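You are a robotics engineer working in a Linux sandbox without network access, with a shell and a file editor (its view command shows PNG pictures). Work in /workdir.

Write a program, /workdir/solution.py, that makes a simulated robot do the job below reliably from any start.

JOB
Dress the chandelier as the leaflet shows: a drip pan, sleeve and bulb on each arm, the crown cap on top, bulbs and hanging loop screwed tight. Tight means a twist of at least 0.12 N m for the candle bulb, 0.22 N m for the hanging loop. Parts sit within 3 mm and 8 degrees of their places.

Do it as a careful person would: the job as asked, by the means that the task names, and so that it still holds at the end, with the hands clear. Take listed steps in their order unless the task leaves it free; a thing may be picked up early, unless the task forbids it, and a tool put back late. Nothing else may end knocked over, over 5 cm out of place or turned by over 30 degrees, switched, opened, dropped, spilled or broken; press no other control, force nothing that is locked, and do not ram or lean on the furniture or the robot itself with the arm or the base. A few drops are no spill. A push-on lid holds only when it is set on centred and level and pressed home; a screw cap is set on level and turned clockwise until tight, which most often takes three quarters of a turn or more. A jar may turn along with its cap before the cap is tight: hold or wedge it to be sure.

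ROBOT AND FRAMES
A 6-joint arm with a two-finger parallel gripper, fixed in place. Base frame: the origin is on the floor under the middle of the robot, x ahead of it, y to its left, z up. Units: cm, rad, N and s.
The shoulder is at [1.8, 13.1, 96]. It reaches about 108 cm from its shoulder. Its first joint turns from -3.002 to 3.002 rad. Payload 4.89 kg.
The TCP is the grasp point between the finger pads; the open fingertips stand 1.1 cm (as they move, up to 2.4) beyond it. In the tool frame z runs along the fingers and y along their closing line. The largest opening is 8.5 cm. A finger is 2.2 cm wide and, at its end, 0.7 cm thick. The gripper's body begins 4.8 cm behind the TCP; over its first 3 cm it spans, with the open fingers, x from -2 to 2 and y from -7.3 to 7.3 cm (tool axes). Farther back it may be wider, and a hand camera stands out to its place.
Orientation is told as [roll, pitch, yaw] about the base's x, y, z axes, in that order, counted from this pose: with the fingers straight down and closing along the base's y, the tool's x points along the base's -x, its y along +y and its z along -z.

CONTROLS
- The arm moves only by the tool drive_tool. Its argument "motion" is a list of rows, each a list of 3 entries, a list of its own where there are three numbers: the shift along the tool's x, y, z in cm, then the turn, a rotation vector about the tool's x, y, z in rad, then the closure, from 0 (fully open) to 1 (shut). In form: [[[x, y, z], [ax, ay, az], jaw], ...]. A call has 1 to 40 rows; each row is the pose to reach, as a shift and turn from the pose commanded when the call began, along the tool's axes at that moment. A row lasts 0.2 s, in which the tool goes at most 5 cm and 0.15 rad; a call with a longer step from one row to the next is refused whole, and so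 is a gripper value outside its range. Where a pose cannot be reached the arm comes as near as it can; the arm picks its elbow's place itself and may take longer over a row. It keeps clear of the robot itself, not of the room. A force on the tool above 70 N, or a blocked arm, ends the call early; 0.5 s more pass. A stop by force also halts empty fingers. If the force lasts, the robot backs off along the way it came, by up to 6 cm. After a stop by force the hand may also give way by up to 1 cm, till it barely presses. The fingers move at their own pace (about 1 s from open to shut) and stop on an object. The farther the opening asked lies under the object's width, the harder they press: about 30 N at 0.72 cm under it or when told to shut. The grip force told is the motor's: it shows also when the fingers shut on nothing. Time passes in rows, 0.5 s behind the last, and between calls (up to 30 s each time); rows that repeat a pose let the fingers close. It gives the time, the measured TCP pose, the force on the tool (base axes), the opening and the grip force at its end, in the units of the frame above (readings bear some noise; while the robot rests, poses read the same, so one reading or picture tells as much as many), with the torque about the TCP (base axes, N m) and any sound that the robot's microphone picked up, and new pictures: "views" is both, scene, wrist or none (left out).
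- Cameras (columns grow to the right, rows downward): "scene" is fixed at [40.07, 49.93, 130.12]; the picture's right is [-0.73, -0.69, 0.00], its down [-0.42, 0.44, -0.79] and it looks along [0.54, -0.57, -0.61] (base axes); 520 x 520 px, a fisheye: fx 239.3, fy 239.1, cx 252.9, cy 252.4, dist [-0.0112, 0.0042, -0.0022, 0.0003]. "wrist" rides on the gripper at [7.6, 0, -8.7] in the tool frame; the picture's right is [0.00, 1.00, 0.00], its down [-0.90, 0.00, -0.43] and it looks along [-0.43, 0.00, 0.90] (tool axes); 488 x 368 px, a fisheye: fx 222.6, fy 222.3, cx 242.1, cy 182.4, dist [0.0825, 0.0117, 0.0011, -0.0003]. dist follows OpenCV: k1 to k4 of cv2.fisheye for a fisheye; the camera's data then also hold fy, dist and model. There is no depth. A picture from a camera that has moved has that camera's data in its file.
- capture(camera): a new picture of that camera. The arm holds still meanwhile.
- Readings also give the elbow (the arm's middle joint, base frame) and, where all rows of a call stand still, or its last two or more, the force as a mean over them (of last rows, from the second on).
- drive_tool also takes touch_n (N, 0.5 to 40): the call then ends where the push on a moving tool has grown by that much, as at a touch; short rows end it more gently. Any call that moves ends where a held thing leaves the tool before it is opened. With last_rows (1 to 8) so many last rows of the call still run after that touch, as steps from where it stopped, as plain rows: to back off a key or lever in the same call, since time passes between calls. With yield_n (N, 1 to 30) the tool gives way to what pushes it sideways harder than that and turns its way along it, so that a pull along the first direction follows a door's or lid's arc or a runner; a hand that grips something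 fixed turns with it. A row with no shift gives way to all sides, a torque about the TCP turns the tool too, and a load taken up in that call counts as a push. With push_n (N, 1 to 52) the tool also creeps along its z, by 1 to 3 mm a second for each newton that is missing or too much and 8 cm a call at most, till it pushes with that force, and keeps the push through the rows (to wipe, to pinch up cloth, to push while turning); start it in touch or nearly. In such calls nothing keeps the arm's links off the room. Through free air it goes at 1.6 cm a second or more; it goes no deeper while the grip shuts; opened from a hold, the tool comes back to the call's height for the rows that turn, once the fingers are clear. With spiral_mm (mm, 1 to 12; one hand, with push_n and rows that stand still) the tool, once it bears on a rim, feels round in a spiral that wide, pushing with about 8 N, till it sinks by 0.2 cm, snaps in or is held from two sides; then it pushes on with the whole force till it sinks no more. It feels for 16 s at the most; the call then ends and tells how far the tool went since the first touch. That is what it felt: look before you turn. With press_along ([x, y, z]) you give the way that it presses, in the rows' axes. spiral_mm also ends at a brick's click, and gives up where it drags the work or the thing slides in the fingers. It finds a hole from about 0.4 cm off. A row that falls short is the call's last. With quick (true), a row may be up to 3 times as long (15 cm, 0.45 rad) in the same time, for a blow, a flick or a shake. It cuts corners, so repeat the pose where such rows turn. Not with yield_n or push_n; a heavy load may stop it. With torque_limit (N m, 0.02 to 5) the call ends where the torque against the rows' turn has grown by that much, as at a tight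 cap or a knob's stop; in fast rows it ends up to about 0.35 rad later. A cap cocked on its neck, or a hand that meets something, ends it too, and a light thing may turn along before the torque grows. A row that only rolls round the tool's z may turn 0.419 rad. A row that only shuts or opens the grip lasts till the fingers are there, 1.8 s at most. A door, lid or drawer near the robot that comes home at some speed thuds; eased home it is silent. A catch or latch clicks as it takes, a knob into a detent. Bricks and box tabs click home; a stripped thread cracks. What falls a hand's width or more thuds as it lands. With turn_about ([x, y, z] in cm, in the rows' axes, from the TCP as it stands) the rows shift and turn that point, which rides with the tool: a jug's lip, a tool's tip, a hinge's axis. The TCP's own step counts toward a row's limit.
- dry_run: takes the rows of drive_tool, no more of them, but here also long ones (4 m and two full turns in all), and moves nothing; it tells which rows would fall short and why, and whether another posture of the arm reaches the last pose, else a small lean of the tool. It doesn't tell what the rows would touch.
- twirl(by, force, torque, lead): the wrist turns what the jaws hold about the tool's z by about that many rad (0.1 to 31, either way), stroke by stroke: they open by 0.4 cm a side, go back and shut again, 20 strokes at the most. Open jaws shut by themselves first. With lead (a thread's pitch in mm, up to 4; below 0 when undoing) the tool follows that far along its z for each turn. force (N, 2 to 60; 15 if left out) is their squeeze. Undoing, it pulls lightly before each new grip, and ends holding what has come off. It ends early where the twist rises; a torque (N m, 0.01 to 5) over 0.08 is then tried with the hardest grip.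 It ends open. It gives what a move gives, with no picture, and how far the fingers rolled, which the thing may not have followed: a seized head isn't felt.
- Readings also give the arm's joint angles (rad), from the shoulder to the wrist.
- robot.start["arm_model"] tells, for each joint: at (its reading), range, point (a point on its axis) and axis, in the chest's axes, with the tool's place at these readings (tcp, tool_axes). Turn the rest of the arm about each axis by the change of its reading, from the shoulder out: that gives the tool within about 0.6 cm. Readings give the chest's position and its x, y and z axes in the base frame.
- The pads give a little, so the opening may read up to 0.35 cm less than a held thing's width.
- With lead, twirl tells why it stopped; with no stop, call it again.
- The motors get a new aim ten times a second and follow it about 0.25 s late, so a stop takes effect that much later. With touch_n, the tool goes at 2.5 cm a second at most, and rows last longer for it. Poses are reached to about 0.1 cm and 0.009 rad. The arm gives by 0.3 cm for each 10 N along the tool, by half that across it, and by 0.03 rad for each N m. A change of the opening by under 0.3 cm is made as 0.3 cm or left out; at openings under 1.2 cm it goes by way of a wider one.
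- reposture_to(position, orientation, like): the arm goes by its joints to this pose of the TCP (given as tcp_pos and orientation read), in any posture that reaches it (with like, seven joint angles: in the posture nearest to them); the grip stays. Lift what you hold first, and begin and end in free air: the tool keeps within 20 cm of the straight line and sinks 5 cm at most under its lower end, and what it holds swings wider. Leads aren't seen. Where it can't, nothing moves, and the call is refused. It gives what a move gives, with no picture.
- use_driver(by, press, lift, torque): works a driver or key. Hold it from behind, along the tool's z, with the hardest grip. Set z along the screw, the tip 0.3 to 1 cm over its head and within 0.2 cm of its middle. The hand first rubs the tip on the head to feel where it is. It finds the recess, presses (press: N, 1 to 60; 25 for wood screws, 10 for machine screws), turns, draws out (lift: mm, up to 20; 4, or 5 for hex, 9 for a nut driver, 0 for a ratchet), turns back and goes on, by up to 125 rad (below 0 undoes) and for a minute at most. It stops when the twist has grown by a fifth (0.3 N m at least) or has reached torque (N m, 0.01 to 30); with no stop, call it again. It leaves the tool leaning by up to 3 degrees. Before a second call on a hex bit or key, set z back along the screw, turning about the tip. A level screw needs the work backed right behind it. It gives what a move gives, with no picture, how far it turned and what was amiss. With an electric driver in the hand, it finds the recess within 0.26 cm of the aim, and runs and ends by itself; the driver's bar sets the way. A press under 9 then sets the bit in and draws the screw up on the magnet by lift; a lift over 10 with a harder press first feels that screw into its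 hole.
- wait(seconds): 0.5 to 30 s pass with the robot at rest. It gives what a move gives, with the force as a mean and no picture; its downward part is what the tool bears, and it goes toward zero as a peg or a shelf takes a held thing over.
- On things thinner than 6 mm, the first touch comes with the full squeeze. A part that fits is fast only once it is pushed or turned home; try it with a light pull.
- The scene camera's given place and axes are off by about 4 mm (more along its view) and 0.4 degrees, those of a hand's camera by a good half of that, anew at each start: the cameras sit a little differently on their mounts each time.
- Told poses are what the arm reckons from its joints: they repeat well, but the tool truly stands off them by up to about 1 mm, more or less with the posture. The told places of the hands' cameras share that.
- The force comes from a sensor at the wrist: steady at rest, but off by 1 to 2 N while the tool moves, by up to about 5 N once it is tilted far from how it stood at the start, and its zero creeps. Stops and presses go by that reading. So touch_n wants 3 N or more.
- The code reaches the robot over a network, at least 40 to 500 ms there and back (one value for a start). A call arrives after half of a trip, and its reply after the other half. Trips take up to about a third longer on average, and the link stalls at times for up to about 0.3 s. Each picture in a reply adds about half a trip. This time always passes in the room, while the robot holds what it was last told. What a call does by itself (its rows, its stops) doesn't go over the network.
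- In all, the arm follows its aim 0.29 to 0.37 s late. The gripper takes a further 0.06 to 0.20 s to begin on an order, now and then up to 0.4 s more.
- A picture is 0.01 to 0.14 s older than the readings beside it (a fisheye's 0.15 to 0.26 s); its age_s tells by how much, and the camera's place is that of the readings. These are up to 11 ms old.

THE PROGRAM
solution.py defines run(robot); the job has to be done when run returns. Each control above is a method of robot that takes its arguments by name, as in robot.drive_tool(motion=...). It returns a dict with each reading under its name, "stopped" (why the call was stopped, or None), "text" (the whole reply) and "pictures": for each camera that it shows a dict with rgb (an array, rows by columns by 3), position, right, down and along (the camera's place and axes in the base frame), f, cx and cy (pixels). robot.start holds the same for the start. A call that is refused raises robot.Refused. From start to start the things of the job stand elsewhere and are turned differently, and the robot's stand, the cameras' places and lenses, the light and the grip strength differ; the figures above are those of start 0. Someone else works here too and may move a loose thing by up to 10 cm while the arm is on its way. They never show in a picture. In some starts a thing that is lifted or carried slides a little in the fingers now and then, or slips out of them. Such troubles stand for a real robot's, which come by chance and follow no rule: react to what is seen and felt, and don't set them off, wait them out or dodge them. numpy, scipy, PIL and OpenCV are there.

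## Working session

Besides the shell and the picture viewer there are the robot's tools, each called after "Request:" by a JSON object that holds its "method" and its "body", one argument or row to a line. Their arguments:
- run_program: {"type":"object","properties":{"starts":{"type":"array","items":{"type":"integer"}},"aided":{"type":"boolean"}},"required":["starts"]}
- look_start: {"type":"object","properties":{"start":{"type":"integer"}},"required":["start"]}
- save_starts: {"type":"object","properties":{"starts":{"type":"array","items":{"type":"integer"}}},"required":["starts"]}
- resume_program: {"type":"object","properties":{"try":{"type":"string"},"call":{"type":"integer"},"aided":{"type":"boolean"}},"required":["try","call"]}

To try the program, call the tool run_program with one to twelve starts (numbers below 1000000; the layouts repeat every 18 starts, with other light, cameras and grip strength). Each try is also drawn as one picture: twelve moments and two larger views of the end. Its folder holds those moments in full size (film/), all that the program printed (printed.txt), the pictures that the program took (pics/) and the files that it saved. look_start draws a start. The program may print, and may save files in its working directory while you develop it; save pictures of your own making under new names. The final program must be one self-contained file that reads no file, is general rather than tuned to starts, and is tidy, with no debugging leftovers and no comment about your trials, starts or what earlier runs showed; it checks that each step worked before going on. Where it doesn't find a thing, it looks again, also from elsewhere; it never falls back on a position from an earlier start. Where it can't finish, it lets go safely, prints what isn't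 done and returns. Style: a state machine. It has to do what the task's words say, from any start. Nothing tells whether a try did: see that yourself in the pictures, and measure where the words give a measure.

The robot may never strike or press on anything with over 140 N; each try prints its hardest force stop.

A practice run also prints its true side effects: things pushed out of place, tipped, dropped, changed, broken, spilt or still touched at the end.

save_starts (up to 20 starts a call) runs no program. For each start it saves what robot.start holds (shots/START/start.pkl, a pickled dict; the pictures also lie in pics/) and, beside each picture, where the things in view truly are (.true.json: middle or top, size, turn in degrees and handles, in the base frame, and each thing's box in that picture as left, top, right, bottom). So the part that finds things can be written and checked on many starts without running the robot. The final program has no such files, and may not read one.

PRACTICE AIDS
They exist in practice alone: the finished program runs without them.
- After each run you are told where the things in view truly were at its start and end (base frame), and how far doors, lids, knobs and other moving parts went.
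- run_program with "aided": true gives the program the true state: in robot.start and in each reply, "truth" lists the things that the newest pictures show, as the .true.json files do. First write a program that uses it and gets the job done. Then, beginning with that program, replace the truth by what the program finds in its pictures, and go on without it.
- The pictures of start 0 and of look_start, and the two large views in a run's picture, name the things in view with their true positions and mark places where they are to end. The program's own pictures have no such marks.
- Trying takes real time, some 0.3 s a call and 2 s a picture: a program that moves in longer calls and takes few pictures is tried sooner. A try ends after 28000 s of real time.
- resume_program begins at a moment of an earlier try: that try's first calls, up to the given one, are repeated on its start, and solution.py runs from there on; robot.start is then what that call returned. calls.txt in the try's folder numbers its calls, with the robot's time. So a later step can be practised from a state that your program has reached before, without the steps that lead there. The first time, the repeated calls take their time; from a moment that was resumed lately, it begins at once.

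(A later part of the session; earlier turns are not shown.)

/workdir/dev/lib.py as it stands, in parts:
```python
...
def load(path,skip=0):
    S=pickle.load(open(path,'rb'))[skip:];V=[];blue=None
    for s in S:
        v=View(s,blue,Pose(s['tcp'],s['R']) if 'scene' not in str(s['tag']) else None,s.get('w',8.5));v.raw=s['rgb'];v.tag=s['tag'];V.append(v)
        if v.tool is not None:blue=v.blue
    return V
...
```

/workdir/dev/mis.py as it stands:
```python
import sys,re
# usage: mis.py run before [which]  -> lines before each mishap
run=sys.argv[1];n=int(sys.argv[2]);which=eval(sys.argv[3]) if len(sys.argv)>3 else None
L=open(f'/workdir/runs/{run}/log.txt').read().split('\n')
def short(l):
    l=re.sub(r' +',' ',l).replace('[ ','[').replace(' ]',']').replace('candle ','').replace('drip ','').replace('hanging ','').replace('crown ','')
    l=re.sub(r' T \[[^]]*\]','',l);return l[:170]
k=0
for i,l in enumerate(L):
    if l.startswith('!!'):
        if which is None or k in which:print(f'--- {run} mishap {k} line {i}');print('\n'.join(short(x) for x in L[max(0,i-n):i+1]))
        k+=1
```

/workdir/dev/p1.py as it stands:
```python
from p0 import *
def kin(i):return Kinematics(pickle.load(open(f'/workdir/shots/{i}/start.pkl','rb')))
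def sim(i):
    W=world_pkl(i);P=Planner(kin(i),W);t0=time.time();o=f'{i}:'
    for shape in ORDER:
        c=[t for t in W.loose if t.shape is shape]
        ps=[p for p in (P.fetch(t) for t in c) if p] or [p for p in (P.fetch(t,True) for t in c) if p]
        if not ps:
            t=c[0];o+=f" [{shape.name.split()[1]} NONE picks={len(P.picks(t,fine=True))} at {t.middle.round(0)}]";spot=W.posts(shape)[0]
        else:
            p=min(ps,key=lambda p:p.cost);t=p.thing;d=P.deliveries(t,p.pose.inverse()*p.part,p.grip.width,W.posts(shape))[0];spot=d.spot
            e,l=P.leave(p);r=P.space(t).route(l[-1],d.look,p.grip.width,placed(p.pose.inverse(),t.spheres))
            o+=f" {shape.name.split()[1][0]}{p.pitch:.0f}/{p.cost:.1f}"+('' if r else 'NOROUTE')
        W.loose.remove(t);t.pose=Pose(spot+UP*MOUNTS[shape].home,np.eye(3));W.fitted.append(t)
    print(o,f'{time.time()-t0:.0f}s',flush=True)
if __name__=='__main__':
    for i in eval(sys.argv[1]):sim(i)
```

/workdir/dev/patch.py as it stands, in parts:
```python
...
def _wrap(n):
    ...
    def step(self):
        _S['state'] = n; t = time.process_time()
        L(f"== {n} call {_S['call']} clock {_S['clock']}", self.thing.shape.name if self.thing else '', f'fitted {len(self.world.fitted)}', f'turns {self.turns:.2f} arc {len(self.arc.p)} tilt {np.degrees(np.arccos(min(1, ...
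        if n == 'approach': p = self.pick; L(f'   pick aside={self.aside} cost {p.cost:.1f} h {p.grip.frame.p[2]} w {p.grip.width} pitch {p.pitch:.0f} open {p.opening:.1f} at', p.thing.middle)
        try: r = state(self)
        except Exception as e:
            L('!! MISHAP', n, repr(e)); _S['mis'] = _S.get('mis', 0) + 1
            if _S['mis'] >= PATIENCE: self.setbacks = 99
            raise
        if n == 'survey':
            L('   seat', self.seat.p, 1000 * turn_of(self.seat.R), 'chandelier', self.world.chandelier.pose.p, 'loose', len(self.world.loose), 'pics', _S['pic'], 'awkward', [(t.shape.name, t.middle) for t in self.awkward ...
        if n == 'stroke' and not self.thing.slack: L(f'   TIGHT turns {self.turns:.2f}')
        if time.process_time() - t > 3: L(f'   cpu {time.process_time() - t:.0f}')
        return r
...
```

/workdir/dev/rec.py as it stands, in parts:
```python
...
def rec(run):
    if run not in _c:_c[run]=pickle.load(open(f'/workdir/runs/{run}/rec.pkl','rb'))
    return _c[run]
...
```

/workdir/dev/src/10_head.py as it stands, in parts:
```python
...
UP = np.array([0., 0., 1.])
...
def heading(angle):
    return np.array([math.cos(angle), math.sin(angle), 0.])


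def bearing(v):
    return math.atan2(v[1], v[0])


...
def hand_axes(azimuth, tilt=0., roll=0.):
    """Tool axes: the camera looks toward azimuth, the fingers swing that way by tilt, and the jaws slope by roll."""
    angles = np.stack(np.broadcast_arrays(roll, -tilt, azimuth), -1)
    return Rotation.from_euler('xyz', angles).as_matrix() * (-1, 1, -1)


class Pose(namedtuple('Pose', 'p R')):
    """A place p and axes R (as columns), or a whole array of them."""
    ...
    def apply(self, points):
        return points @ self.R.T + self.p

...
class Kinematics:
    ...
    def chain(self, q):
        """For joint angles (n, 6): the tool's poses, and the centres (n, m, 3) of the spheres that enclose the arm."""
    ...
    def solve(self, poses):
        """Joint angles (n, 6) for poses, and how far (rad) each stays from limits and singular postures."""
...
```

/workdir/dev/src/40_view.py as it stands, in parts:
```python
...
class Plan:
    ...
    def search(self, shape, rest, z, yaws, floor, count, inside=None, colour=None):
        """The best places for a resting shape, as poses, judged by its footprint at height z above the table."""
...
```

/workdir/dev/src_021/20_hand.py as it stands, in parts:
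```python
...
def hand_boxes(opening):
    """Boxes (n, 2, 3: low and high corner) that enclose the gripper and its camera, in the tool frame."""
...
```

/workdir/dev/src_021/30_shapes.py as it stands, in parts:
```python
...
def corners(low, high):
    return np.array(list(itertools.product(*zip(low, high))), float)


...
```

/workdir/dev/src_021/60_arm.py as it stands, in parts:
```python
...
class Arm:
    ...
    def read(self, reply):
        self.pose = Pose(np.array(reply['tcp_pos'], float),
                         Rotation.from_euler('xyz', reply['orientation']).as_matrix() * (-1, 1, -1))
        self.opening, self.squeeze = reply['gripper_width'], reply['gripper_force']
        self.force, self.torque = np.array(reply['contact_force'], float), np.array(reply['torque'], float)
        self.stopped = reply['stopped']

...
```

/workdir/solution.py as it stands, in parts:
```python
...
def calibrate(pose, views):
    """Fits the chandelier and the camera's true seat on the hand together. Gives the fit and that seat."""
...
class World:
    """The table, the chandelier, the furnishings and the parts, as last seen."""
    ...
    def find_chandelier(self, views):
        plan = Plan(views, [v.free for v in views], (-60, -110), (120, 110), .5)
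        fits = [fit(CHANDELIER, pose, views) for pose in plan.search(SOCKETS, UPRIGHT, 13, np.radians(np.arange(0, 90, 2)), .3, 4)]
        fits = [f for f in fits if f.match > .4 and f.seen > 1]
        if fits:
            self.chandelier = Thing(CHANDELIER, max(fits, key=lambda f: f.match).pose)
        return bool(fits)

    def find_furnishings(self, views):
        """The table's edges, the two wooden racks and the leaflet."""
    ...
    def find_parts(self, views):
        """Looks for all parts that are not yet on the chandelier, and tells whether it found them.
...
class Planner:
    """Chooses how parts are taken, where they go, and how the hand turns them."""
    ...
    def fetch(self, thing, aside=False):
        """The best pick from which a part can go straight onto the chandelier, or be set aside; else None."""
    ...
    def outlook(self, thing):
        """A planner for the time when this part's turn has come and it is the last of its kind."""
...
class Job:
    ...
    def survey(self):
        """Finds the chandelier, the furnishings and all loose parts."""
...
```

```bash
cd /workdir/dev; python3 mis.py 024_start0 9 [1,2,3]; python3 mis.py 024_start16 22 [0]
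```

```text
--- 024_start0 mishap 1 line 66
 #76 n24 [54.65 -11.54 86.23] e [-0.09 0.08 -0.01] [1 2 1] F [0.7 -0.4 1.] w 2.45 0.1 
 near pic34 bulb match 0.76 seen 0.81 at [51.74 -18.22 75.73] moved [0.13 -0.02 0.] [-0. 0. -0.7] T[51.7, -18.1, 75.7] 154.0 90 d=[-0.04 0.12 -0.03]
 #78 n26 touch_ [54.11 -13.56 77.52] e [0.06 -0.12 0.06] [1 2 -1] F [0. -1.1 0.8] w 2.45 0.1 
== grip call 78 clock 247.5 bulb fitted 0 
 near pic35 bulb match 0.25 seen 0.38 at [51.41 -18.07 75.73] moved [0.15 -0.12 0.] [0. -0. -6.5] T[51.7, -18.1, 75.7] 154.0 90 d=[0.29 -0.03 -0.03]
 #80 n3 touch_ [54.03 -13.48 77.42] e [-0.02 -0.04 -0.04] [-5 -4 -1] F [0.1 -1.2 0.9] w 2.45 0.0 
 #81 n3 [54.03 -13.48 77.42] e [-0.02 -0.04 -0.04] [-4 -5 0] F [0. -1.1 0.7] w 1.12 18.5 
 #82 n19 touch_ [54.02 -13.36 86.] e [-0.03 0.08 -0.06] [-4 -5 0] F [-0.4 -1.2 0.7] w 0.85 0.0 row 19: the held thing left the tool; the commande
 #83 n3 [54.02 -13.36 86.01] e [0. 0. 0.01] [0 0 0] F [-0.2 -0.8 0.7] w 2.92 0.0 
!! MISHAP grip Mishap('stopped in row 19: the held thing left the tool; the commanded pose is now the measured one')
--- 024_start0 mishap 2 line 548
 near pic100 bulb match 0.76 seen 1.00 at [51.11 -2.7 75.73] moved [-0.06 0.13 0.] [-0. 0. 1.1] T[51.2, -2.6, 75.7] -79.0 90 d=[0.09 0.1 -0.03]
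 #462 n17 touch_ [50.72 -2.8 77.] e [0.03 -0.02 0.08] [0 0 1] F [-0.4 1.1 -0.7] w 5.33 0.0 
== grip call 462 clock 1625.3 bulb fitted 10 
 near pic101 bulb match 0.58 seen 0.85 at [51.19 -2.67 75.73] moved [0.11 -0.11 0.] [-0. 0. -1.6] T[51.2, -2.6, 75.7] -79.0 90 d=[0.01 0.07 -0.03]
 #464 n5 touch_ [50.79 -2.72 76.89] e [0.01 0.02 -0.03] [0 1 -3] F [-0.6 0.6 -1.2] w 5.33 0.0 
 #465 n3 [50.78 -2.72 76.9] e [0. 0.02 -0.02] [0 1 -3] F [-0.7 0.6 -1.1] w 3.47 17.4 
 #466 n13 touch_ [50.78 -2.72 82.47] e [0. 0.02 -0.05] [0 1 -3] F [-0.7 0.9 -1.8] w 3.47 17.9 
== carry call 466 clock 1635.2 bulb fitted 10 
 #467 n11 [50.98 -2.78 85.07] e [0.2 -0.04 -4.45] [0 -1 -3] F [-0.6 0.7 -1.2] w 3.04 0.0 row 5: the held thing left the tool; the commanded
!! MISHAP carry Mishap('stopped in row 5: the held thing left the tool; the commanded pose is now the measured one')
--- 024_start0 mishap 3 line 784
 near pic130 cap match 0.74 seen 1.00 at [57.93 -41.68 74.75] moved [0.09 -0.04 0.] [0. 0. 0.] T[57.9, -41.5, 74.7] -30.0 0 d=[-0.03 0.18 -0.05]
 #673 n17 touch_ [57.92 -41.71 76.37] e [-0.01 -0.03 -0.03] [2 1 -3] F [-0.3 0.8 -1.] w 6.52 0.1 
== grip call 673 clock 2434.0 cap fitted 12 
 near pic131 cap match 0.73 seen 1.00 at [57.91 -41.66 74.75] moved [-0.02 0.03 0.] [-0. -0. 0.] T[57.9, -41.5, 74.7] -30.0 0 d=[-0.01 0.16 -0.05]
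 #675 n3 [57.92 -41.71 76.38] e [-0.01 -0.03 -0.02] [2 1 -2] F [-0.3 0.6 -1.1] w 4.72 17.7 
 #676 n14 touch_ [57.89 -41.67 82.46] e [-0.04 0.01 -0.04] [2 1 -2] F [0.2 0.5 -1.7] w 4.72 17.8 
== carry call 676 clock 2441.9 cap fitted 12 
 #677 n12 [57.84 -41.66 96.5] e [-0.09 0.02 0.] [1 1 -3] F [0.2 0.9 -1.5] w 4.72 17.7 
 #678 n36 [63.85 -31.99 98.25] e [-6.51 -36.03 -6.01] [-1 -7 -2096] F [-0.3 0.8 -1.] w 4.25 0.1 row 9: the held thing left the tool; the commanded
!! MISHAP carry Mishap('stopped in row 9: the held thing left the tool; the commanded pose is now the measured one')
--- 024_start16 mishap 0 line 801
 #644 n3 [57.5 -36.31 104.6] e [0.07 0.04 -0.01] [1 4 -1] F [-1.4 2.5 1.7] w 0.76 21.9 
 #645 n38 torque [57.73 -36.29 104.57] e [0.3 0.06 0.] [4 0 -3] F [7.9 1.6 2.1] w 0.76 22.0 
 #646 n36 torque [57.76 -36.51 104.54] e [0.33 -0.16 0.01] [-1 -4 -3] F [7.2 -4. 1.5] w 0.76 21.6 
 #647 n3 [57.76 -36.52 104.55] e [0.33 -0.17 0.02] [0 -3 -3] F [-2.2 1.2 1.6] w 5.54 0.1 
== stroke call 647 clock 2307.0 loop fitted 14 turns 2.22 arc 137 tilt 0
 #648 n34 [57.45 -36.35 104.52] e [0.02 -0. -0.01] [2 4 -4] F [-2. 0.9 1.7] w 5.54 0.1 
 #649 n5 [57.44 -36.36 104.52] e [0.01 -0.01 -0.01] [1 4 1] F [-1.4 1.4 1.4] w 5.54 0.1 
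 #650 n1 [57.45 -36.36 104.52] e [0.02 -0.01 -0.01] [0 4 -2] F [-1.5 1.7 1.5] w 5.54 0.0 
 #651 n3 [57.48 -36.3 104.51] e [0.05 0.05 -0.02] [1 5 0] F [-0.3 3.9 2.] w 0.76 22.0 
 #652 n38 torque [57.74 -36.27 104.48] e [0.31 0.08 -0.01] [4 -2 1] F [7.5 1.7 1.] w 0.76 22.1 
 #653 n36 torque [57.77 -36.54 104.44] e [0.34 -0.19 -0.02] [-4 -2 -3] F [6.2 -2.2 1.2] w 0.76 22.2 
 #654 n3 [57.77 -36.55 104.44] e [0.34 -0.2 -0.02] [-3 0 -3] F [-2.2 2.1 1.3] w 5.51 0.1 
== stroke call 654 clock 2339.8 loop fitted 14 turns 2.72 arc 137 tilt 0
 #655 n34 [57.12 -36.14 104.48] e [-0.31 0.21 0.02] [0 1 3] F [-1.9 1.2 1.6] w 5.51 0.1 
 #656 n5 [57.12 -36.14 104.48] e [-0.31 0.21 0.02] [0 3 -2] F [-1.5 1.6 1.5] w 5.51 0.3 
 #657 n1 [57.12 -36.14 104.48] e [-0.31 0.21 0.02] [0 3 -4] F [-1.5 1.4 1.2] w 5.51 0.0 
 #658 n3 [57.15 -36.08 104.47] e [-0.28 0.27 0.01] [0 3 -2] F [-0.1 3.3 2.1] w 0.79 22.1 
 #659 n38 torque [57.94 -35.97 104.43] e [0.51 0.38 0.01] [7 -9 10] F [25.3 4.3 1.7] w 0.79 22.6 
 #660 n36 torque [57.39 -36.29 104.45] e [-0.04 0.06 0.07] [-2 -3 -3] F [24.8 5.7 2.6] w 0.79 21.5 
 #661 n3 [57.41 -36.28 104.45] e [-0.02 0.07 0.07] [-5 0 -1] F [-1.8 1.3 1.6] w 5.51 0.1 
== stroke call 661 clock 2375.8 loop fitted 14 turns 3.22 arc 137 tilt 0
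 #662 n34 [56.6 -36.48 104.41] e [-0.83 -0.13 0.03] [-2 9 -6] F [-1.6 2.1 1.6] w 5.51 0.6 
!! MISHAP stroke Mishap('the hand cannot get round the loop')
```

```bash
cd /workdir/dev; cat > inhand.py <<'E'
import sys,re,glob
import numpy as np
for f in sorted(glob.glob(f'/workdir/runs/{sys.argv[1]}*/log.txt')):
    o=[];n=0;ms=[]
    for l in open(f):
        m=re.search(r'hand pic(\d+) \w+ (\w+) match (\S+) seen (\S+).*moved \[(.*?)\].* (\d+) d=\[(.*)\]',l)
        if m:
            d=np.linalg.norm(np.array(m[7].split(),float));mv=np.linalg.norm(np.array(m[5].split(),float));n+=1;ms.append(float(m[3]))
            if d>.3 or int(m[6])>2 or mv>.25 or float(m[3])<.5:o.append(f"{m[2][0]}{m[1]}:{m[3][1:]}(mv{mv:.2f},d{d:.2f},t{m[6]})")
    if n:print(f.split('/')[3],n,f'min {min(ms)}',' '.join(o))
E
python3 inhand.py 024; python3 mis.py 024_start10 5 [0];python3 mis.py 024_start8 6;python3 mis.py 024_start17 5; for s in 0 3 4 5 8 10 16 17; do echo $s $(grep -E "cpu|TIGHT" ../runs/024_start$s/log.txt | sed 's/ *//;s/TIGHT turns /T/;s/cpu /c/'); done; tail -5 ../runs/024_start10/log.txt | cut -c1-150
```

```text
024_start0 12 min 0.55 s83:.90(mv0.39,d0.20,t0) b125:.67(mv0.09,d0.13,t4)
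024_start10 17 min 0.34 s37:.69(mv0.10,d0.13,t180) s41:.67(mv0.76,d21.62,t180) s42:.85(mv0.60,d21.00,t180) s46:.82(mv0.29,d32.40,t180) s50:.79(mv0.06,d19.13,t180) b54:.60(mv0.66,d25.57,t90) b55:.65(mv0.06,d26.15,t90) b59:.40(mv0.03,d36.65,t90) b66:.68(mv0.17,d26.39,t90) b88:.64(mv0.07,d25.60,t90) b95:.59(mv0.03,d35.83,t90) c102:.80(mv0.11,d44.69,t0) l106:.34(mv0.01,d35.08,t103)
024_start16 14 min 0.26 b55:.26(mv0.01,d0.11,t0) b62:.42(mv0.04,d0.07,t0) b76:.29(mv0.02,d0.05,t0)
024_start17 14 min 0.45 b79:.45(mv0.03,d0.18,t0) b93:.65(mv0.05,d0.18,t4)
024_start3 14 min 0.12 s42:.87(mv0.25,d0.16,t180) s46:.89(mv0.29,d0.09,t0) b75:.28(mv0.01,d0.10,t1) l86:.12(mv0.03,d0.16,t0)
024_start4 14 min 0.71 
024_start5 14 min 0.35 b64:.45(mv0.05,d0.17,t1) l102:.35(mv0.01,d0.14,t0)
024_start8 14 min 0.56 
--- 024_start10 mishap 0 line 286
 #224 n9 [51.19 -24.9 106.4] e [-0.02 0.02 0.] [0 0 0] F [1.2 -0.2 -2.4] w 3.4 18.0 
 #225 n24 [36.19 -38.92 98.59] e [-0.03 -0.04 0.11] [1 3 4] F [1.6 -0.3 -1.9] w 3.4 18.3 
== align call 225 clock 707.0 bulb fitted 8 
 hand pic55 bulb match 0.65 seen 0.62 at [36.1 -39.93 97.8] moved [0.02 -0.01 -0.06] [-0. 0. 0.] T[30.8, -27.0, 75.7] -167.0 90 d=[-5.3 12.93 -22.1]
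 #227 n4 [36.28 -38.24 98.24] e [-0.52 -2.81 1.3] [0 3 -1] F [1.2 -1. -2.8] w 3.4 17.9 
!! MISHAP align Mishap('the arm fell short')
--- 024_start8 mishap 0 line 39
 #44 n3 touch_ [69.01 -31.82 77.11] e [-0.04 -0.05 0.08] [-4 1 -3] F [-0.9 -0.8 0.4] w 2.18 0.0 
 #45 n3 [69.02 -31.81 77.11] e [-0.03 -0.04 0.08] [-4 1 -3] F [-0.7 -0.9 0.3] w 0.95 1.4 
 #46 n3 [69.02 -31.81 77.12] e [-0.03 -0.04 0.09] [-4 1 -3] F [-1. -0.1 0.7] w 0.95 23.3 
 #47 n26 touch_ [68.9 -32.14 78.81] e [0.4 2.88 -9.31] [-5 -1 -4] F [-1.2 0. -0.5] w 0.65 0.0 row 5: the held thing left the tool; the commanded
 #48 n3 [68.9 -32.16 78.83] e [0. -0.02 0.02] [0 2 1] F [-0.9 -0.1 -0.6] w 3.03 0.0 
 #49 n23 touch_ [68.35 -35.04 88.37] e [-0.03 0.01 0.01] [0 2 1] F [-0.8 -0.4 -0.1] w 3.03 0.1 
!! MISHAP grip Mishap('stopped in row 5: the held thing left the tool; the commanded pose is now the measured one')
--- 024_start8 mishap 1 line 72
 near pic33 bulb match 0.75 seen 1.00 at [57.79 -38.02 75.73] moved [0.07 -0.03 0.] [0. -0. -0.1] T[57.9, -38.0, 75.7] -18.0 90 d=[0.11 0.02 -0.03]
 #83 n21 touch_ [56.25 -42.4 77.02] e [-0.07 -0.03 0.02] [0 -2 0] F [-1.8 -0.1 1.] w 3.13 0.1 
== grip call 83 clock 210.4 bulb fitted 0 
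 near pic34 bulb match 0.75 seen 0.83 at [57.77 -37.97 75.73] moved [-0.11 0.08 0.] [0. -0. -1.1] T[57.9, -38.0, 75.7] -18.0 90 d=[0.13 -0.03 -0.03]
 #85 n4 touch_ [56.26 -42.3 77.04] e [0.05 -0.01 0.04] [2 6 4] F [-1.7 -0.1 0.7] w 3.13 0.1 
 #86 n3 [56.26 -42.3 77.04] e [0.05 -0.01 0.04] [2 6 4] F [-2.2 -0.1 0.8] w 2.18 43.6 
!! MISHAP grip Mishap('the fingers missed the bulb')
--- 024_start17 mishap 0 line 64
 near pic23 pan match 0.77 seen 1.00 at [80.67 -25.88 74.8] moved [-0.1 -0.03 0.] [-0. -0. -0.] T[80.7, -25.9, 74.8] -13.0 0 d=[0.03 -0.02 -0.]
 #66 n4 touch_ [80.66 -25.89 76.28] e [-0.01 -0.01 0.04] [0 5 0] F [0.1 0.2 0.4] w 7.4 0.1 
 #67 n3 [80.65 -25.86 76.19] e [-0.02 0.02 -0.05] [0 5 0] F [-0.1 0.1 0.4] w 5.43 19.9 
 #68 n14 touch_ [80.63 -25.9 80.31] e [-0.04 -0.02 -2.03] [0 5 0] F [0. 0.3 0.2] w 5.12 0.0 row 10: the held thing left the tool; the commande
 #69 n3 [80.63 -25.89 80.35] e [0. 0.01 0.04] [0 0 0] F [0.1 0.4 0.1] w 7.16 0.1 
!! MISHAP grip Mishap('stopped in row 10: the held thing left the tool; the commanded pose is now the measured one')
0 c10 c64 c8 T2.99 T2.98 c3 T2.99 T2.99
3 c75 T2.99 T2.98 T2.99 T3.00 T6.06
4 c11 c60 T2.99 T2.99 T2.99 T2.99 T6.01
5 c11 c58 T2.99 T2.99 T2.99 T2.99 T6.01
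8 c73 c10 c10 T2.98 T2.99 T2.99 T2.97 T6.01
10 c72 T2.99 T2.99 c3 T2.99 T2.99 T6.06
16 c95 T2.99 T2.99 T3.00 T2.99 c17 c15
17 c73 c9 T2.99 T2.98 T2.97 T2.99 T6.05
== check call 760 clock 2627.4 hanging loop fitted 14 
   post pic110 hanging loop match 0.85 seen 1.00 at [ 50.74 -36.43 101.78] moved [ 0.1  -0.12  0.08] [-1.1 -0.1  2.2] T[44.1, -48.9, 75.0] -82.0 103 d
== choose call 761 clock 2627.4 hanging loop fitted 14 
== finish call 761 clock 2627.4  fitted 14 
   #762 n24 [ 44.08 -34.1  121.56] e [-0.05 -0.   -0.05] [-4 -3  5] F [ 0.7 -1.6  0.9] T [0.22 0.12 0.04] w 5.56 0.0 
```

View /workdir/runs/024_start10/film.png

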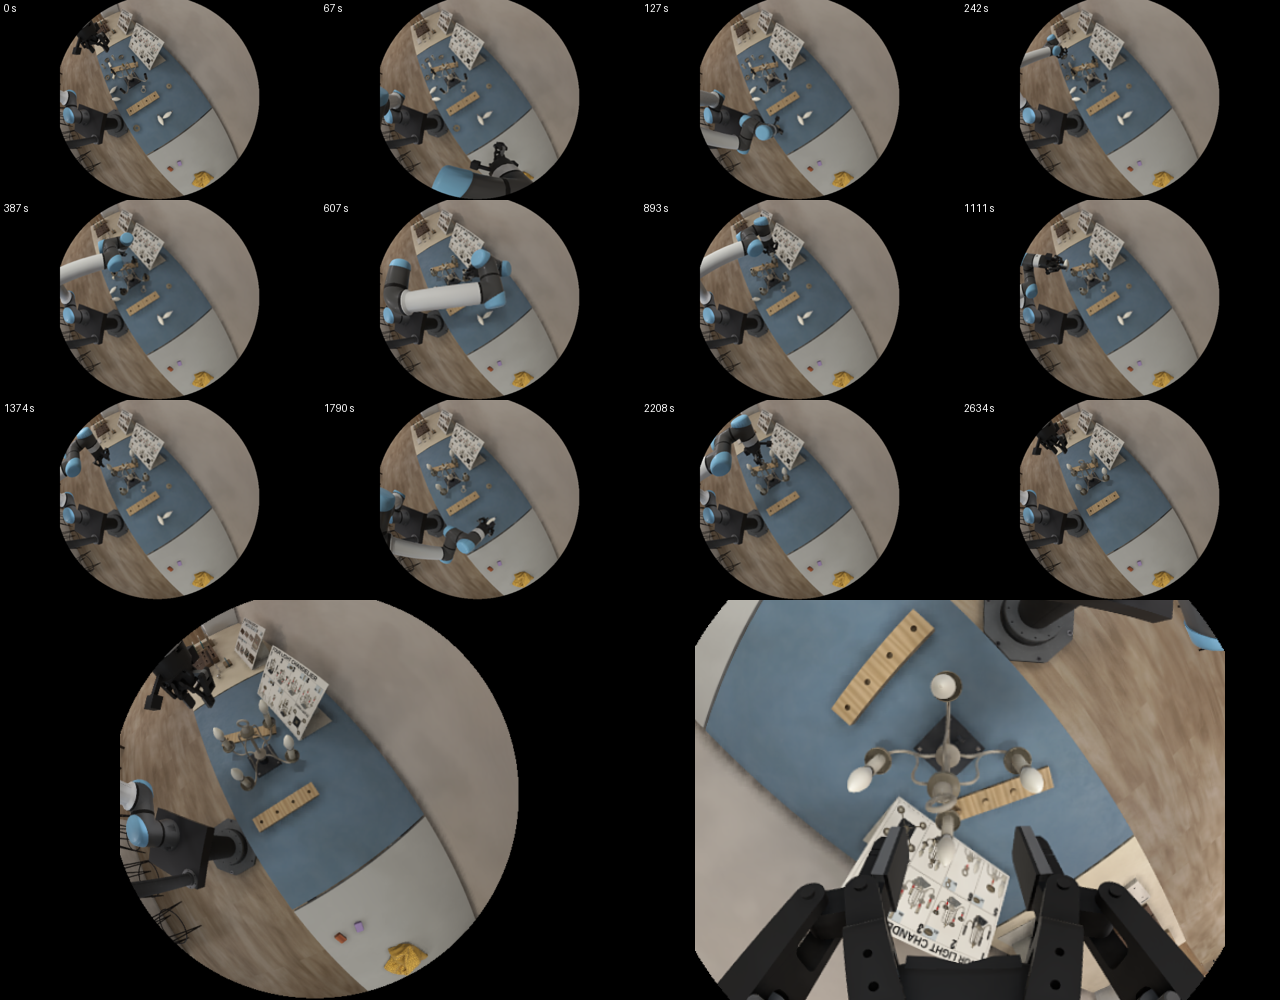

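```bash
cd /workdir/dev; cat > tm.py <<'E'
from p1 import *
i=int(sys.argv[1])
def T(n,f):
    a,b=time.time(),time.process_time();r=f();print(f'{n} {time.time()-a:.1f}/{time.process_time()-b:.1f}',end='  ');return r
V=T('views',lambda:survey(i));W=World();T('chand',lambda:W.find_chandelier(V));f,seat=T('cal',lambda:calibrate(W.chandelier.pose,V));W.chandelier.pose=f.pose
T('furn',lambda:W.find_furnishings(V));T('parts',lambda:W.find_parts(V));P=Planner(kin(i),W);T('awk',lambda:[P.outlook(t).fetch(t) for t in W.loose]);print(len(V))
E
python3 tm.py 16; OMP_NUM_THREADS=1 OPENBLAS_NUM_THREADS=1 python3 tm.py 16; nproc; python3 -c "import threadpoolctl" ; ls -la --time-style=full-iso ../runs/024_start6/log.txt ../runs/024_start6/solution.py ../runs/024_start12/log.txt ../runs/024_start14/log.txt ../runs/024_start15/log.txt ../runs/024_start16/log.txt; for s in 6 12 16 3; do ls -la --time-style=full-iso ../runs/024_start$s/pics/*.png | awk '{print substr($7,1,8)}' | sed -n '2p;14,24p' | tr '\n' ' '; echo; done; free -m
```

```text
views 0.2/0.2  chand 0.9/0.9  cal 0.1/0.1  furn 1.0/1.0  parts 3.5/3.5  awk 2.1/2.1  13
views 0.1/0.1  chand 0.9/0.9  cal 0.1/0.1  furn 1.0/1.0  parts 3.4/3.5  awk 2.0/2.0  13
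2
-rw-r--r-- 1 agent agent   2371 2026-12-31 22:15:12.715816500 +0000 ../runs/024_start12/log.txt
-rw-r--r-- 1 agent agent   2601 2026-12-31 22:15:29.727817218 +0000 ../runs/024_start14/log.txt
-rw-r--r-- 1 agent agent   2137 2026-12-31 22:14:58.551815903 +0000 ../runs/024_start15/log.txt
-rw-r--r-- 1 agent agent 111216 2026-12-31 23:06:05.335945255 +0000 ../runs/024_start16/log.txt
-rw-r--r-- 1 agent agent   4522 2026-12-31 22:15:27.243817113 +0000 ../runs/024_start6/log.txt
-rw-r--r-- 1 agent agent  88674 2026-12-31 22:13:53.044058273 +0000 ../runs/024_start6/solution.py
00:00:00 00:00:00 00:00:00 00:00:00 00:00:00 00:00:00 00:00:00 
00:00:00 00:00:00 00:00:00 00:00:00 00:00:00 
00:00:00 00:00:00 00:00:00 00:00:00 00:00:00 00:00:00 00:00:00 00:00:00 00:00:00 00:00:00 00:00:00 00:00:00 
00:00:00 00:00:00 00:00:00 00:00:00 00:00:00 00:00:00 00:00:00 00:00:00 00:00:00 00:00:00 00:00:00 00:00:00 
               total        used        free      shared  buff/cache   available
Mem:            3984         390        3501          13         320        3594
Swap:              0           0           0Traceback (most recent call last):
  File "<string>", line 1, in <module>
    import threadpoolctl
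ModuleNotFoundError: No module named 'threadpoolctl'
```

```bash
cd /workdir/dev; python3 rec.py "[('024_start10',41),('024_start10',42),('024_start10',54),('024_start0',83),('024_start3',86),('024_start16',55)]" 1
```

```text
(no output)
```

View /workdir/dev/m.png

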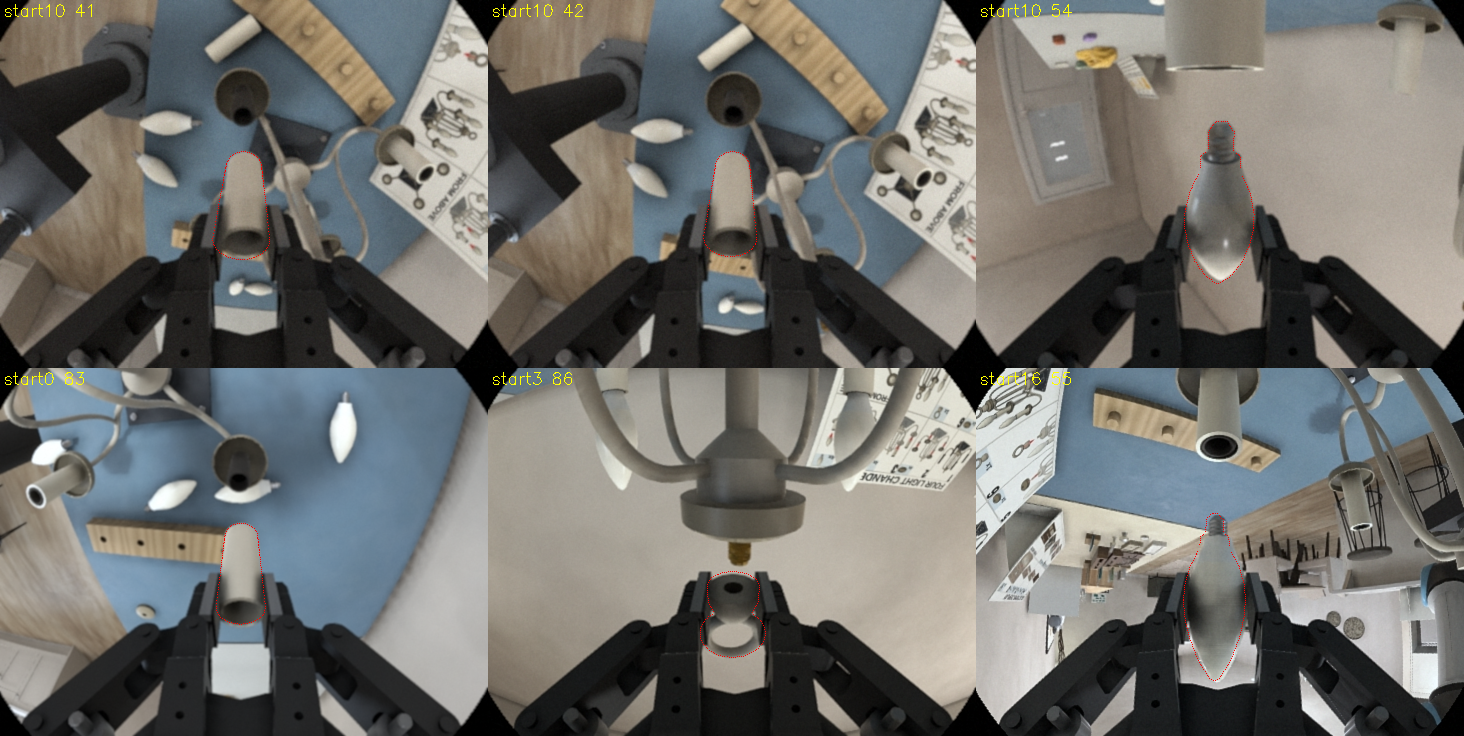

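```bash
cd /workdir/dev; cat > sc.py <<'E'
from p1 import *
from rec import rec
def info(k,pose):
    q,sl=k.solve(pose);P,c=k.chain(q);c=c[0];hand=pose.apply(np.vstack([corners(*b) for b in hand_boxes(4)]))
    w=c[21:];up=np.linspace(k.origin,c[5]-(c[5]-c[0])*0,20)
    out=heading(q[0,0]);side=np.cross(UP,out);F=np.array([out,side,UP])
    print('q',q[0],'slack',sl,'\n end',F@(c[21]-k.origin),'knee',F@(c[25]-k.origin),'wrist',F@(c[31]-k.origin),'tcp',F@(pose.p-k.origin), 'base: wrist',c[31],'knee',c[25])
k=kin(2);a=np.radians(-100);info(k,Pose(np.array([-1.3,-41.4,109.]),hand_axes(bearing(np.array([-1.3-6,-41.4])),-.1,0) if 0 else hand_axes(bearing(np.array([-1.3-6,-41.4]))+.9,-.1)))
r=rec('024_start10')[54];k=kin(10);T=Pose(*r['tool']);info(k,T);info(k,Pose(np.array([36.28,-38.24,98.24]),T.R));info(k,Pose(np.array([36.8,-35.43,96.94]),T.R))
E
python3 sc.py; grep -n "^227\|^226\|^ *227" ../runs/024_start10/calls.txt | cut -c1-200; python3 -c "
import pickle
s=pickle.load(open('/workdir/shots/10/start.pkl','rb'));print(s.keys());print(s['text'][:1500])"
```

```text
q [-2.014 -0.177  1.86   1.643  1.663 -1.167] slack [0.69] 
 end [31.472 -0.    37.465] knee [31.472 13.397 37.465] wrist [41.46  13.397 37.073] tcp [40.515 11.173 12.99 ] base: wrist [  0.303 -43.208 133.083] knee [  4.588 -34.186 133.475]
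q [-0.781  0.771  2.218  4.622  2.529 -0.073] slack [0.102] 
 end [35.577  0.    -8.271] knee [35.577 13.404 -8.271] wrist [34.953 13.404  1.713] tcp [48.835 -6.4    2.58 ] base: wrist [ 40.277 -15.083  97.723] knee [ 40.72  -15.522  87.739]
q [-0.765  0.781  2.221  4.636  2.545 -0.074] slack [0.089] 
 end [35.392  0.    -8.62 ] knee [35.392 13.404 -8.62 ] wrist [34.754 13.404  1.363] tcp [48.321 -6.616  2.23 ] base: wrist [ 40.367 -14.403  97.373] knee [ 40.827 -14.845  87.39 ]
q [-0.695  0.817  2.224  4.683  2.616 -0.083] slack [0.042] 
 end [34.929  0.    -9.915] knee [34.929 13.404 -9.915] wrist [34.216 13.404  0.063] tcp [46.333 -7.526  0.93 ] base: wrist [ 40.887 -11.593  96.073] knee [ 41.436 -12.05   86.095]
226:226 707.3 s capture
227:227 708.6 s drive_tool
dict_keys(['stopped', 'text', 'clock', 'tcp_pos', 'orientation', 'contact_force', 'torque', 'gripper_width', 'gripper_force', 'joint angles', 'elbow', 'chest position', 'chest axes', 'pictures', 'arm_model'])
clock: 0.0
tcp_pos: [44.13, -34.1, 121.61]
orientation: [0.0, 0.0, 0.0]
contact_force: [0.0, 0.0, 0.0]
torque: [0.0, 0.0, 0.0]
gripper_width: 8.53
gripper_force: 0.0
joint angles: [-0.995, 0.021, 0.0, 1.363, 1.382, 1.571, -0.995]
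elbow: [7.1, -0.3, 138.51]
chest position: [0.02, 0.01, 96.01]
chest axes: [[1.0, 0.0, 0.0], [0.0, 1.0, 0.0], [0.0, 0.0, 1.0]]
```

```bash
cd /workdir/dev; cat > sc2.py <<'E'
from p1 import *
from rec import rec
import re,os
for f in sorted(glob.glob('/workdir/runs/02[14]_*/log.txt')):
    P=[np.array(m[1].split(),float) for m in re.finditer(r'#\d+ n\d+ [a-z_ ]*\[([^]]*)\]',open(f).read())];P=np.array(P);print(f.split('/')[3],P[P[:,0].argmin()],end='; ')
print()
pts=np.vstack([corners(*b) for b in hand_boxes(4)])
def gap(k,pose):
    q,_=k.solve(pose);P,c=k.chain(q);h=pose.apply(pts);d=np.linalg.norm(h[:,None]-c[0,:26],axis=2);return d[:,8:21].min().round(2),d[:,21:26].min().round(2),d[:,:8].min().round(1)
r=rec('024_start10')[54];k=kin(10);T=Pose(*r['tool']);print(gap(k,T),gap(k,Pose(np.array([36.28,-38.24,98.24]),T.R)),gap(k,Pose(np.array([36.8,-35.43,96.94]),T.R)))
o=[]
for f in sorted(glob.glob('/workdir/runs/02[14]_*/rec.pkl')):
    run=f.split('/')[3]
    o+=[(gap(k,Pose(*r['tool'])),run,n) for n,r in enumerate(pickle.load(open(f,'rb')),1)]
print([(float(a[0]),b[4:],c) for a,b,c in sorted(o)[:8]],min(x[0][1] for x in o))
E
python3 sc2.py; grep -B3 -A2 "#577" ../runs/021_start2/log.txt | cut -c1-140; cat probe.py | head -30
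```

```text
021_start1 [  7.79 -50.98 109.05]; 021_start11 [ 31.54 -70.46 109.06]; 021_start13 [ 47.78 -62.16 109.01]; 021_start2 [  3.6  -41.77 109.19]; 021_start7 [  6.   -78.03 109.04]; 021_start9 [ -4.48  74.3  109.07]; 024_start0 [ 38.88  24.67 116.41]; 024_start10 [ -4.5  -74.17 109.04]; 024_start12 [ -4.39 -74.27 109.  ]; 024_start14 [ 41.72 -37.4  117.91]; 024_start15 [ 26.74 -46.51 109.01]; 024_start16 [ -3.3  -67.79 109.65]; 024_start17 [ -4.46 -74.14 109.06]; 024_start3 [ 42.62 -35.43 108.97]; 024_start4 [  7.8  -51.01 109.01]; 024_start5 [ 26.64  46.49 108.97]; 024_start6 [ 13.8  -74.49 108.9 ]; 024_start8 [  7.83 -50.98 109.04]; 
(np.float64(4.39), np.float64(5.11), np.float64(24.6)) (np.float64(4.15), np.float64(4.94), np.float64(24.4)) (np.float64(3.38), np.float64(4.21), np.float64(23.8))
[(4.26, 'start8', 66), (4.39, 'start10', 55), (4.59, 'start8', 67), (4.69, 'start10', 54), (4.89, 'start16', 70), (5.1, 'start10', 67), (5.58, 'start5', 58), (5.88, 'start3', 55)] 5.11
   #571 n15 [ 44.08 -17.79 108.93] e [ 0.03 -0.03 -0.07] [ 0 -1 -5] F [ 0.2 -0.4 -0.7] T [0.08 0.01 0.  ] w 8.51 0.0 
   #573 n15 [ 32.93 -32.18 109.12] e [-0.06  0.    0.12] [-2  6 -4] F [ 0.3 -1.  -0.3] T [0.17 0.02 0.  ] w 8.51 0.1 
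   #575 n15 [ 16.83 -40.45 109.09] e [-0.03  0.13  0.09] [ 1  3 -5] F [ 1.  -0.4 -0.8] T [0.09 0.13 0.01] w 8.51 0.1 
   #577 n15 [  3.6  -41.77 109.19] e [ 4.9  -0.4   0.19] [  0   0 112] F [ 0.3 -0.8 -0.6] T [0.15 0.03 0.  ] w 8.51 0.2 
!! MISHAP survey Mishap('the arm fell short')

def run(robot):
    np.set_printoptions(precision=1,suppress=True)
    K=Kinematics(robot.start);arm=Arm(robot);S=np.array([64.7,-43.5,99.92]);last={}
    _r=arm.read
    def rd(rep):last.update(rep);last['t']=rep['text'];_r(rep)
    arm.read=rd
    def joints(beyond,lat,z,pitch,q5,q6):
        w=(S-K.origin)[:2];D=np.linalg.norm(w);q1=bearing(w)-math.asin(lat/D);r=math.sqrt(D*D-lat*lat)-beyond;h=z-K.origin[2]
        q3=math.acos((r*r+h*h-K.upper**2-K.fore**2)/(2*K.upper*K.fore));q2=math.atan2(r,h)-math.atan2(K.fore*math.sin(q3),K.upper+K.fore*math.cos(q3))
        return np.array([q1,q2,q3,q2+q3-pitch,q5,q6])
    def now():return np.array(robot_q())[K.LIVE]
    def robot_q():return last.get('joint angles') or robot.start['joint angles']
    def go(q):
        a=K.solve(arm.aim)[0][0];n=2+int(abs(q-a)@(90,90,60,30,30,12)/3);P=K.chain(np.linspace(a,q,n))[0]
        return arm.follow([P.at(i) for i in range(1,n)])
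    arm.follow([arm.aim.moved(UP*(125-arm.aim.p[2]))])
    A=[(b,l,-1.57,.5,0) for b,l in ((-6,0),(-6,3),(-6,-3),(-3,0),(0,0),(0,3),(0,-3),(0,-6),(0,-8),(3,0),(5,0),(7,0),(9,0),(4,4),(4,-4),(0,7),(0,10),(0,13.4),(0,16),(0,18),(3,13.4),(5,13.4))]
    B=[(b,l,0,.45,3.0) for b,l in ((-3,13.4),(-6,13.4),(-8,13.4),(5,13.4),(10,13.4),(13,13.4),(15,13.4),(10,9),(10,7),(10,5),(10,18),(10,21),(10,24))]
    for beyond,lat,pitch,q5,q6 in A+B:
        ok=go(joints(beyond,lat,113,pitch,q5,q6));hit=False
        if not ok:print('short',beyond,lat,arm.stopped);continue
        for z in np.arange(108,98.9,-.8):
            arm.anchor();go(joints(beyond,lat,z,pitch,q5,q6));q=np.array(last['joint angles'])[K.LIVE];P,L=K.chain(q[None]);end=L[0,0,1]
            if end[2]-z>.35 or arm.stopped or 'leant' in last['t']:hit=True;break
        f=unit(end-L[0,0,0]);side=unit(L[0,1,1]-L[0,1,0]);d=S-end;lk=unit(L[0,2,1]-L[0,2,0]);wr=L[0,2,1];tz=P.R[0,:,2]
        print(beyond,lat,pitch,'hit' if hit else 'none','fore',np.array([d@f,d@side,d@np.cross(side,f)]),'link',np.array([d@lk,d@side-K.side,d@np.cross(side,lk)]),'tool',round((S-wr)@tz,1),round(np.linalg.norm(np.cross(S-wr,tz)),1),[l for l in last['t'].split('\n') if 'leant' in l])
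        arm.anchor();go(joints(beyond,lat,113,pitch,q5,q6))
```

```bash
cd /workdir/dev; grep -A7 "#227" ../runs/024_start10/log.txt | cut -c1-130; grep -A6 "#577" ../runs/021_start2/log.txt | cut -c1-130; grep -h -B1 -A2 "torque.*row" ../runs/024_start4/log.txt | head -14 | cut -c1-190; grep -rh "stopped" ../runs/0[012]*/printed.txt | sed 's/.*stopped in row [0-9]*//' | cut -c1-170 | sort | uniq -c | sort -rn | head -8
```

```text
   #227 n4 [ 36.28 -38.24  98.24] e [-0.52 -2.81  1.3 ] [ 0  3 -1] F [ 1.2 -1.  -2.8] T [-0.34  0.07 -0.2 ] w 3.4 17.9 
!! MISHAP align Mishap('the arm fell short')
== recover call 227 clock 708.6 candle bulb fitted 8 
== carry call 227 clock 708.6 candle bulb fitted 8 
   #228 n18 [ 36.3  -38.17 112.26] e [0.02 0.07 0.02] [0 0 0] F [ 1.   0.  -2.1] T [-0.25  0.07 -0.15] w 3.4 18.8 
   #229 n39 [ 69.77 -27.49  92.05] e [ 0.06  0.05 -0.  ] [ 1 -1 -1] F [ 1.3  0.  -1.3] T [-0.08  0.11 -0.09] w 3.4 18.4 
   #230 n24 [72.23 -6.74 82.68] e [ 0.01  0.02 -0.08] [-2  1 -4] F [ 0.3 -1.1  0.4] T [0.14 0.05 0.  ] w 3.4 18.5 
== set_down call 230 clock 727.6 candle bulb fitted 8 
   #577 n15 [  3.6  -41.77 109.19] e [ 4.9  -0.4   0.19] [  0   0 112] F [ 0.3 -0.8 -0.6] T [0.15 0.03 0.  ] w 8.51 0.2 
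!! MISHAP survey Mishap('the arm fell short')
   #297 n3 [ 75.2  -32.89  95.3 ] e [ 0.01 -0.08  0.15] [-2  5 -1] F [-0.1 -0.2  2. ] T [ 0.    0.04 -0.01] w 3.48 19.5 
   #298 n38 torque [ 75.2  -32.9   95.28] e [ 0.01 -0.09  0.2 ] [  4   4 950] F [ 0.4 -0.3  0.3] T [-0.02  0.02 -0.08] w 3.48 19.5 row 16: the torque grew by the amount asked; the c
   #299 n2 [ 75.2  -32.89  95.28] e [ 0.01 -0.08  0.16] [-3  5  5] F [-0.5 -1.5  3.2] T [-0.01  0.17  0.08] w 3.48 19.4 
   #300 n2 [ 75.2  -32.88  95.28] e [ 0.01 -0.07  0.16] [-5  5  5] F [-0.9 -1.9  3.4] T [-0.11  0.22  0.01] w 3.48 19.0 
   #301 n38 torque [ 75.2  -32.88  95.28] e [ 0.01 -0.07  0.23] [   1    7 1607] F [ 0.7  0.  -0.1] T [-0.01  0.1  -0.12] w 3.48 19.6 row 2: the torque grew by the amount asked; the co
   #302 n2 [ 75.2  -32.88  95.28] e [ 0.01 -0.07  0.17] [-4  5 15] F [-0.6 -2.6  3.1] T [0.05 0.17 0.13] w 3.48 19.1 
   #303 n2 [ 75.21 -32.88  95.28] e [ 0.02 -0.07  0.17] [-4  5 14] F [-0.7 -2.6  3.4] T [0.07 0.13 0.12] w 3.48 18.8 
--
   #380 n3 [ 61.15 -18.88  95.23] e [-0.04 -0.06  0.08] [-2  5 -2] F [-0.9 -2.5 -0.3] T [-0.05  0.09  0.01] w 3.48 19.6 
   #381 n38 torque [ 61.17 -18.88  95.2 ] e [-0.02 -0.06  0.12] [  0   6 876] F [ 0.6 -0.6  0.2] T [-0.03  0.13 -0.13] w 3.48 19.5 row 18: the torque grew by the amount asked; the c
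   #382 n2 [ 61.17 -18.88  95.19] e [-0.02 -0.06  0.08] [-2  5 13] F [-0.9 -2.3  2.6] T [-0.05  0.14  0.12] w 3.48 19.5 
   #383 n2 [ 61.17 -18.88  95.19] e [-0.02 -0.06  0.08] [ 0  5 16] F [-0.8 -2.1  2.6] T [-0.23  0.23  0.14] w 3.48 19.3 
--
   #396 n3 [ 61.14 -18.87  95.15] e [-0.05 -0.05  0.  ] [-1  2  7] F [-0.8 -1.4  0.4] T [-0.14  0.09 -0.21] w 3.43 19.2 
      7 : it sank and bears again, or is held from two sides;  [([71.4, -5.1, 94.4], 0)]
      6 : the held thing left the tool; the commanded pose is now the measured one
      6 13 ['stopped', 'text', 'taken', 'pictures']
      5 ': "the force on the tool changed by as much as was asked; the commanded pose now lies on the row's line, as far along as the tool got"}
      4 : it sank and bears again, or is held from two sides; the commanded pose is now the measured one
      4 10 ['stopped', 'text', 'taken', 'pictures']
      3 11 ['stopped', 'text', 'taken', 'pictures']
      2 : the force on the tool changed by as much as was ask [([71.4, -5.1, 94.4], 0)]
```

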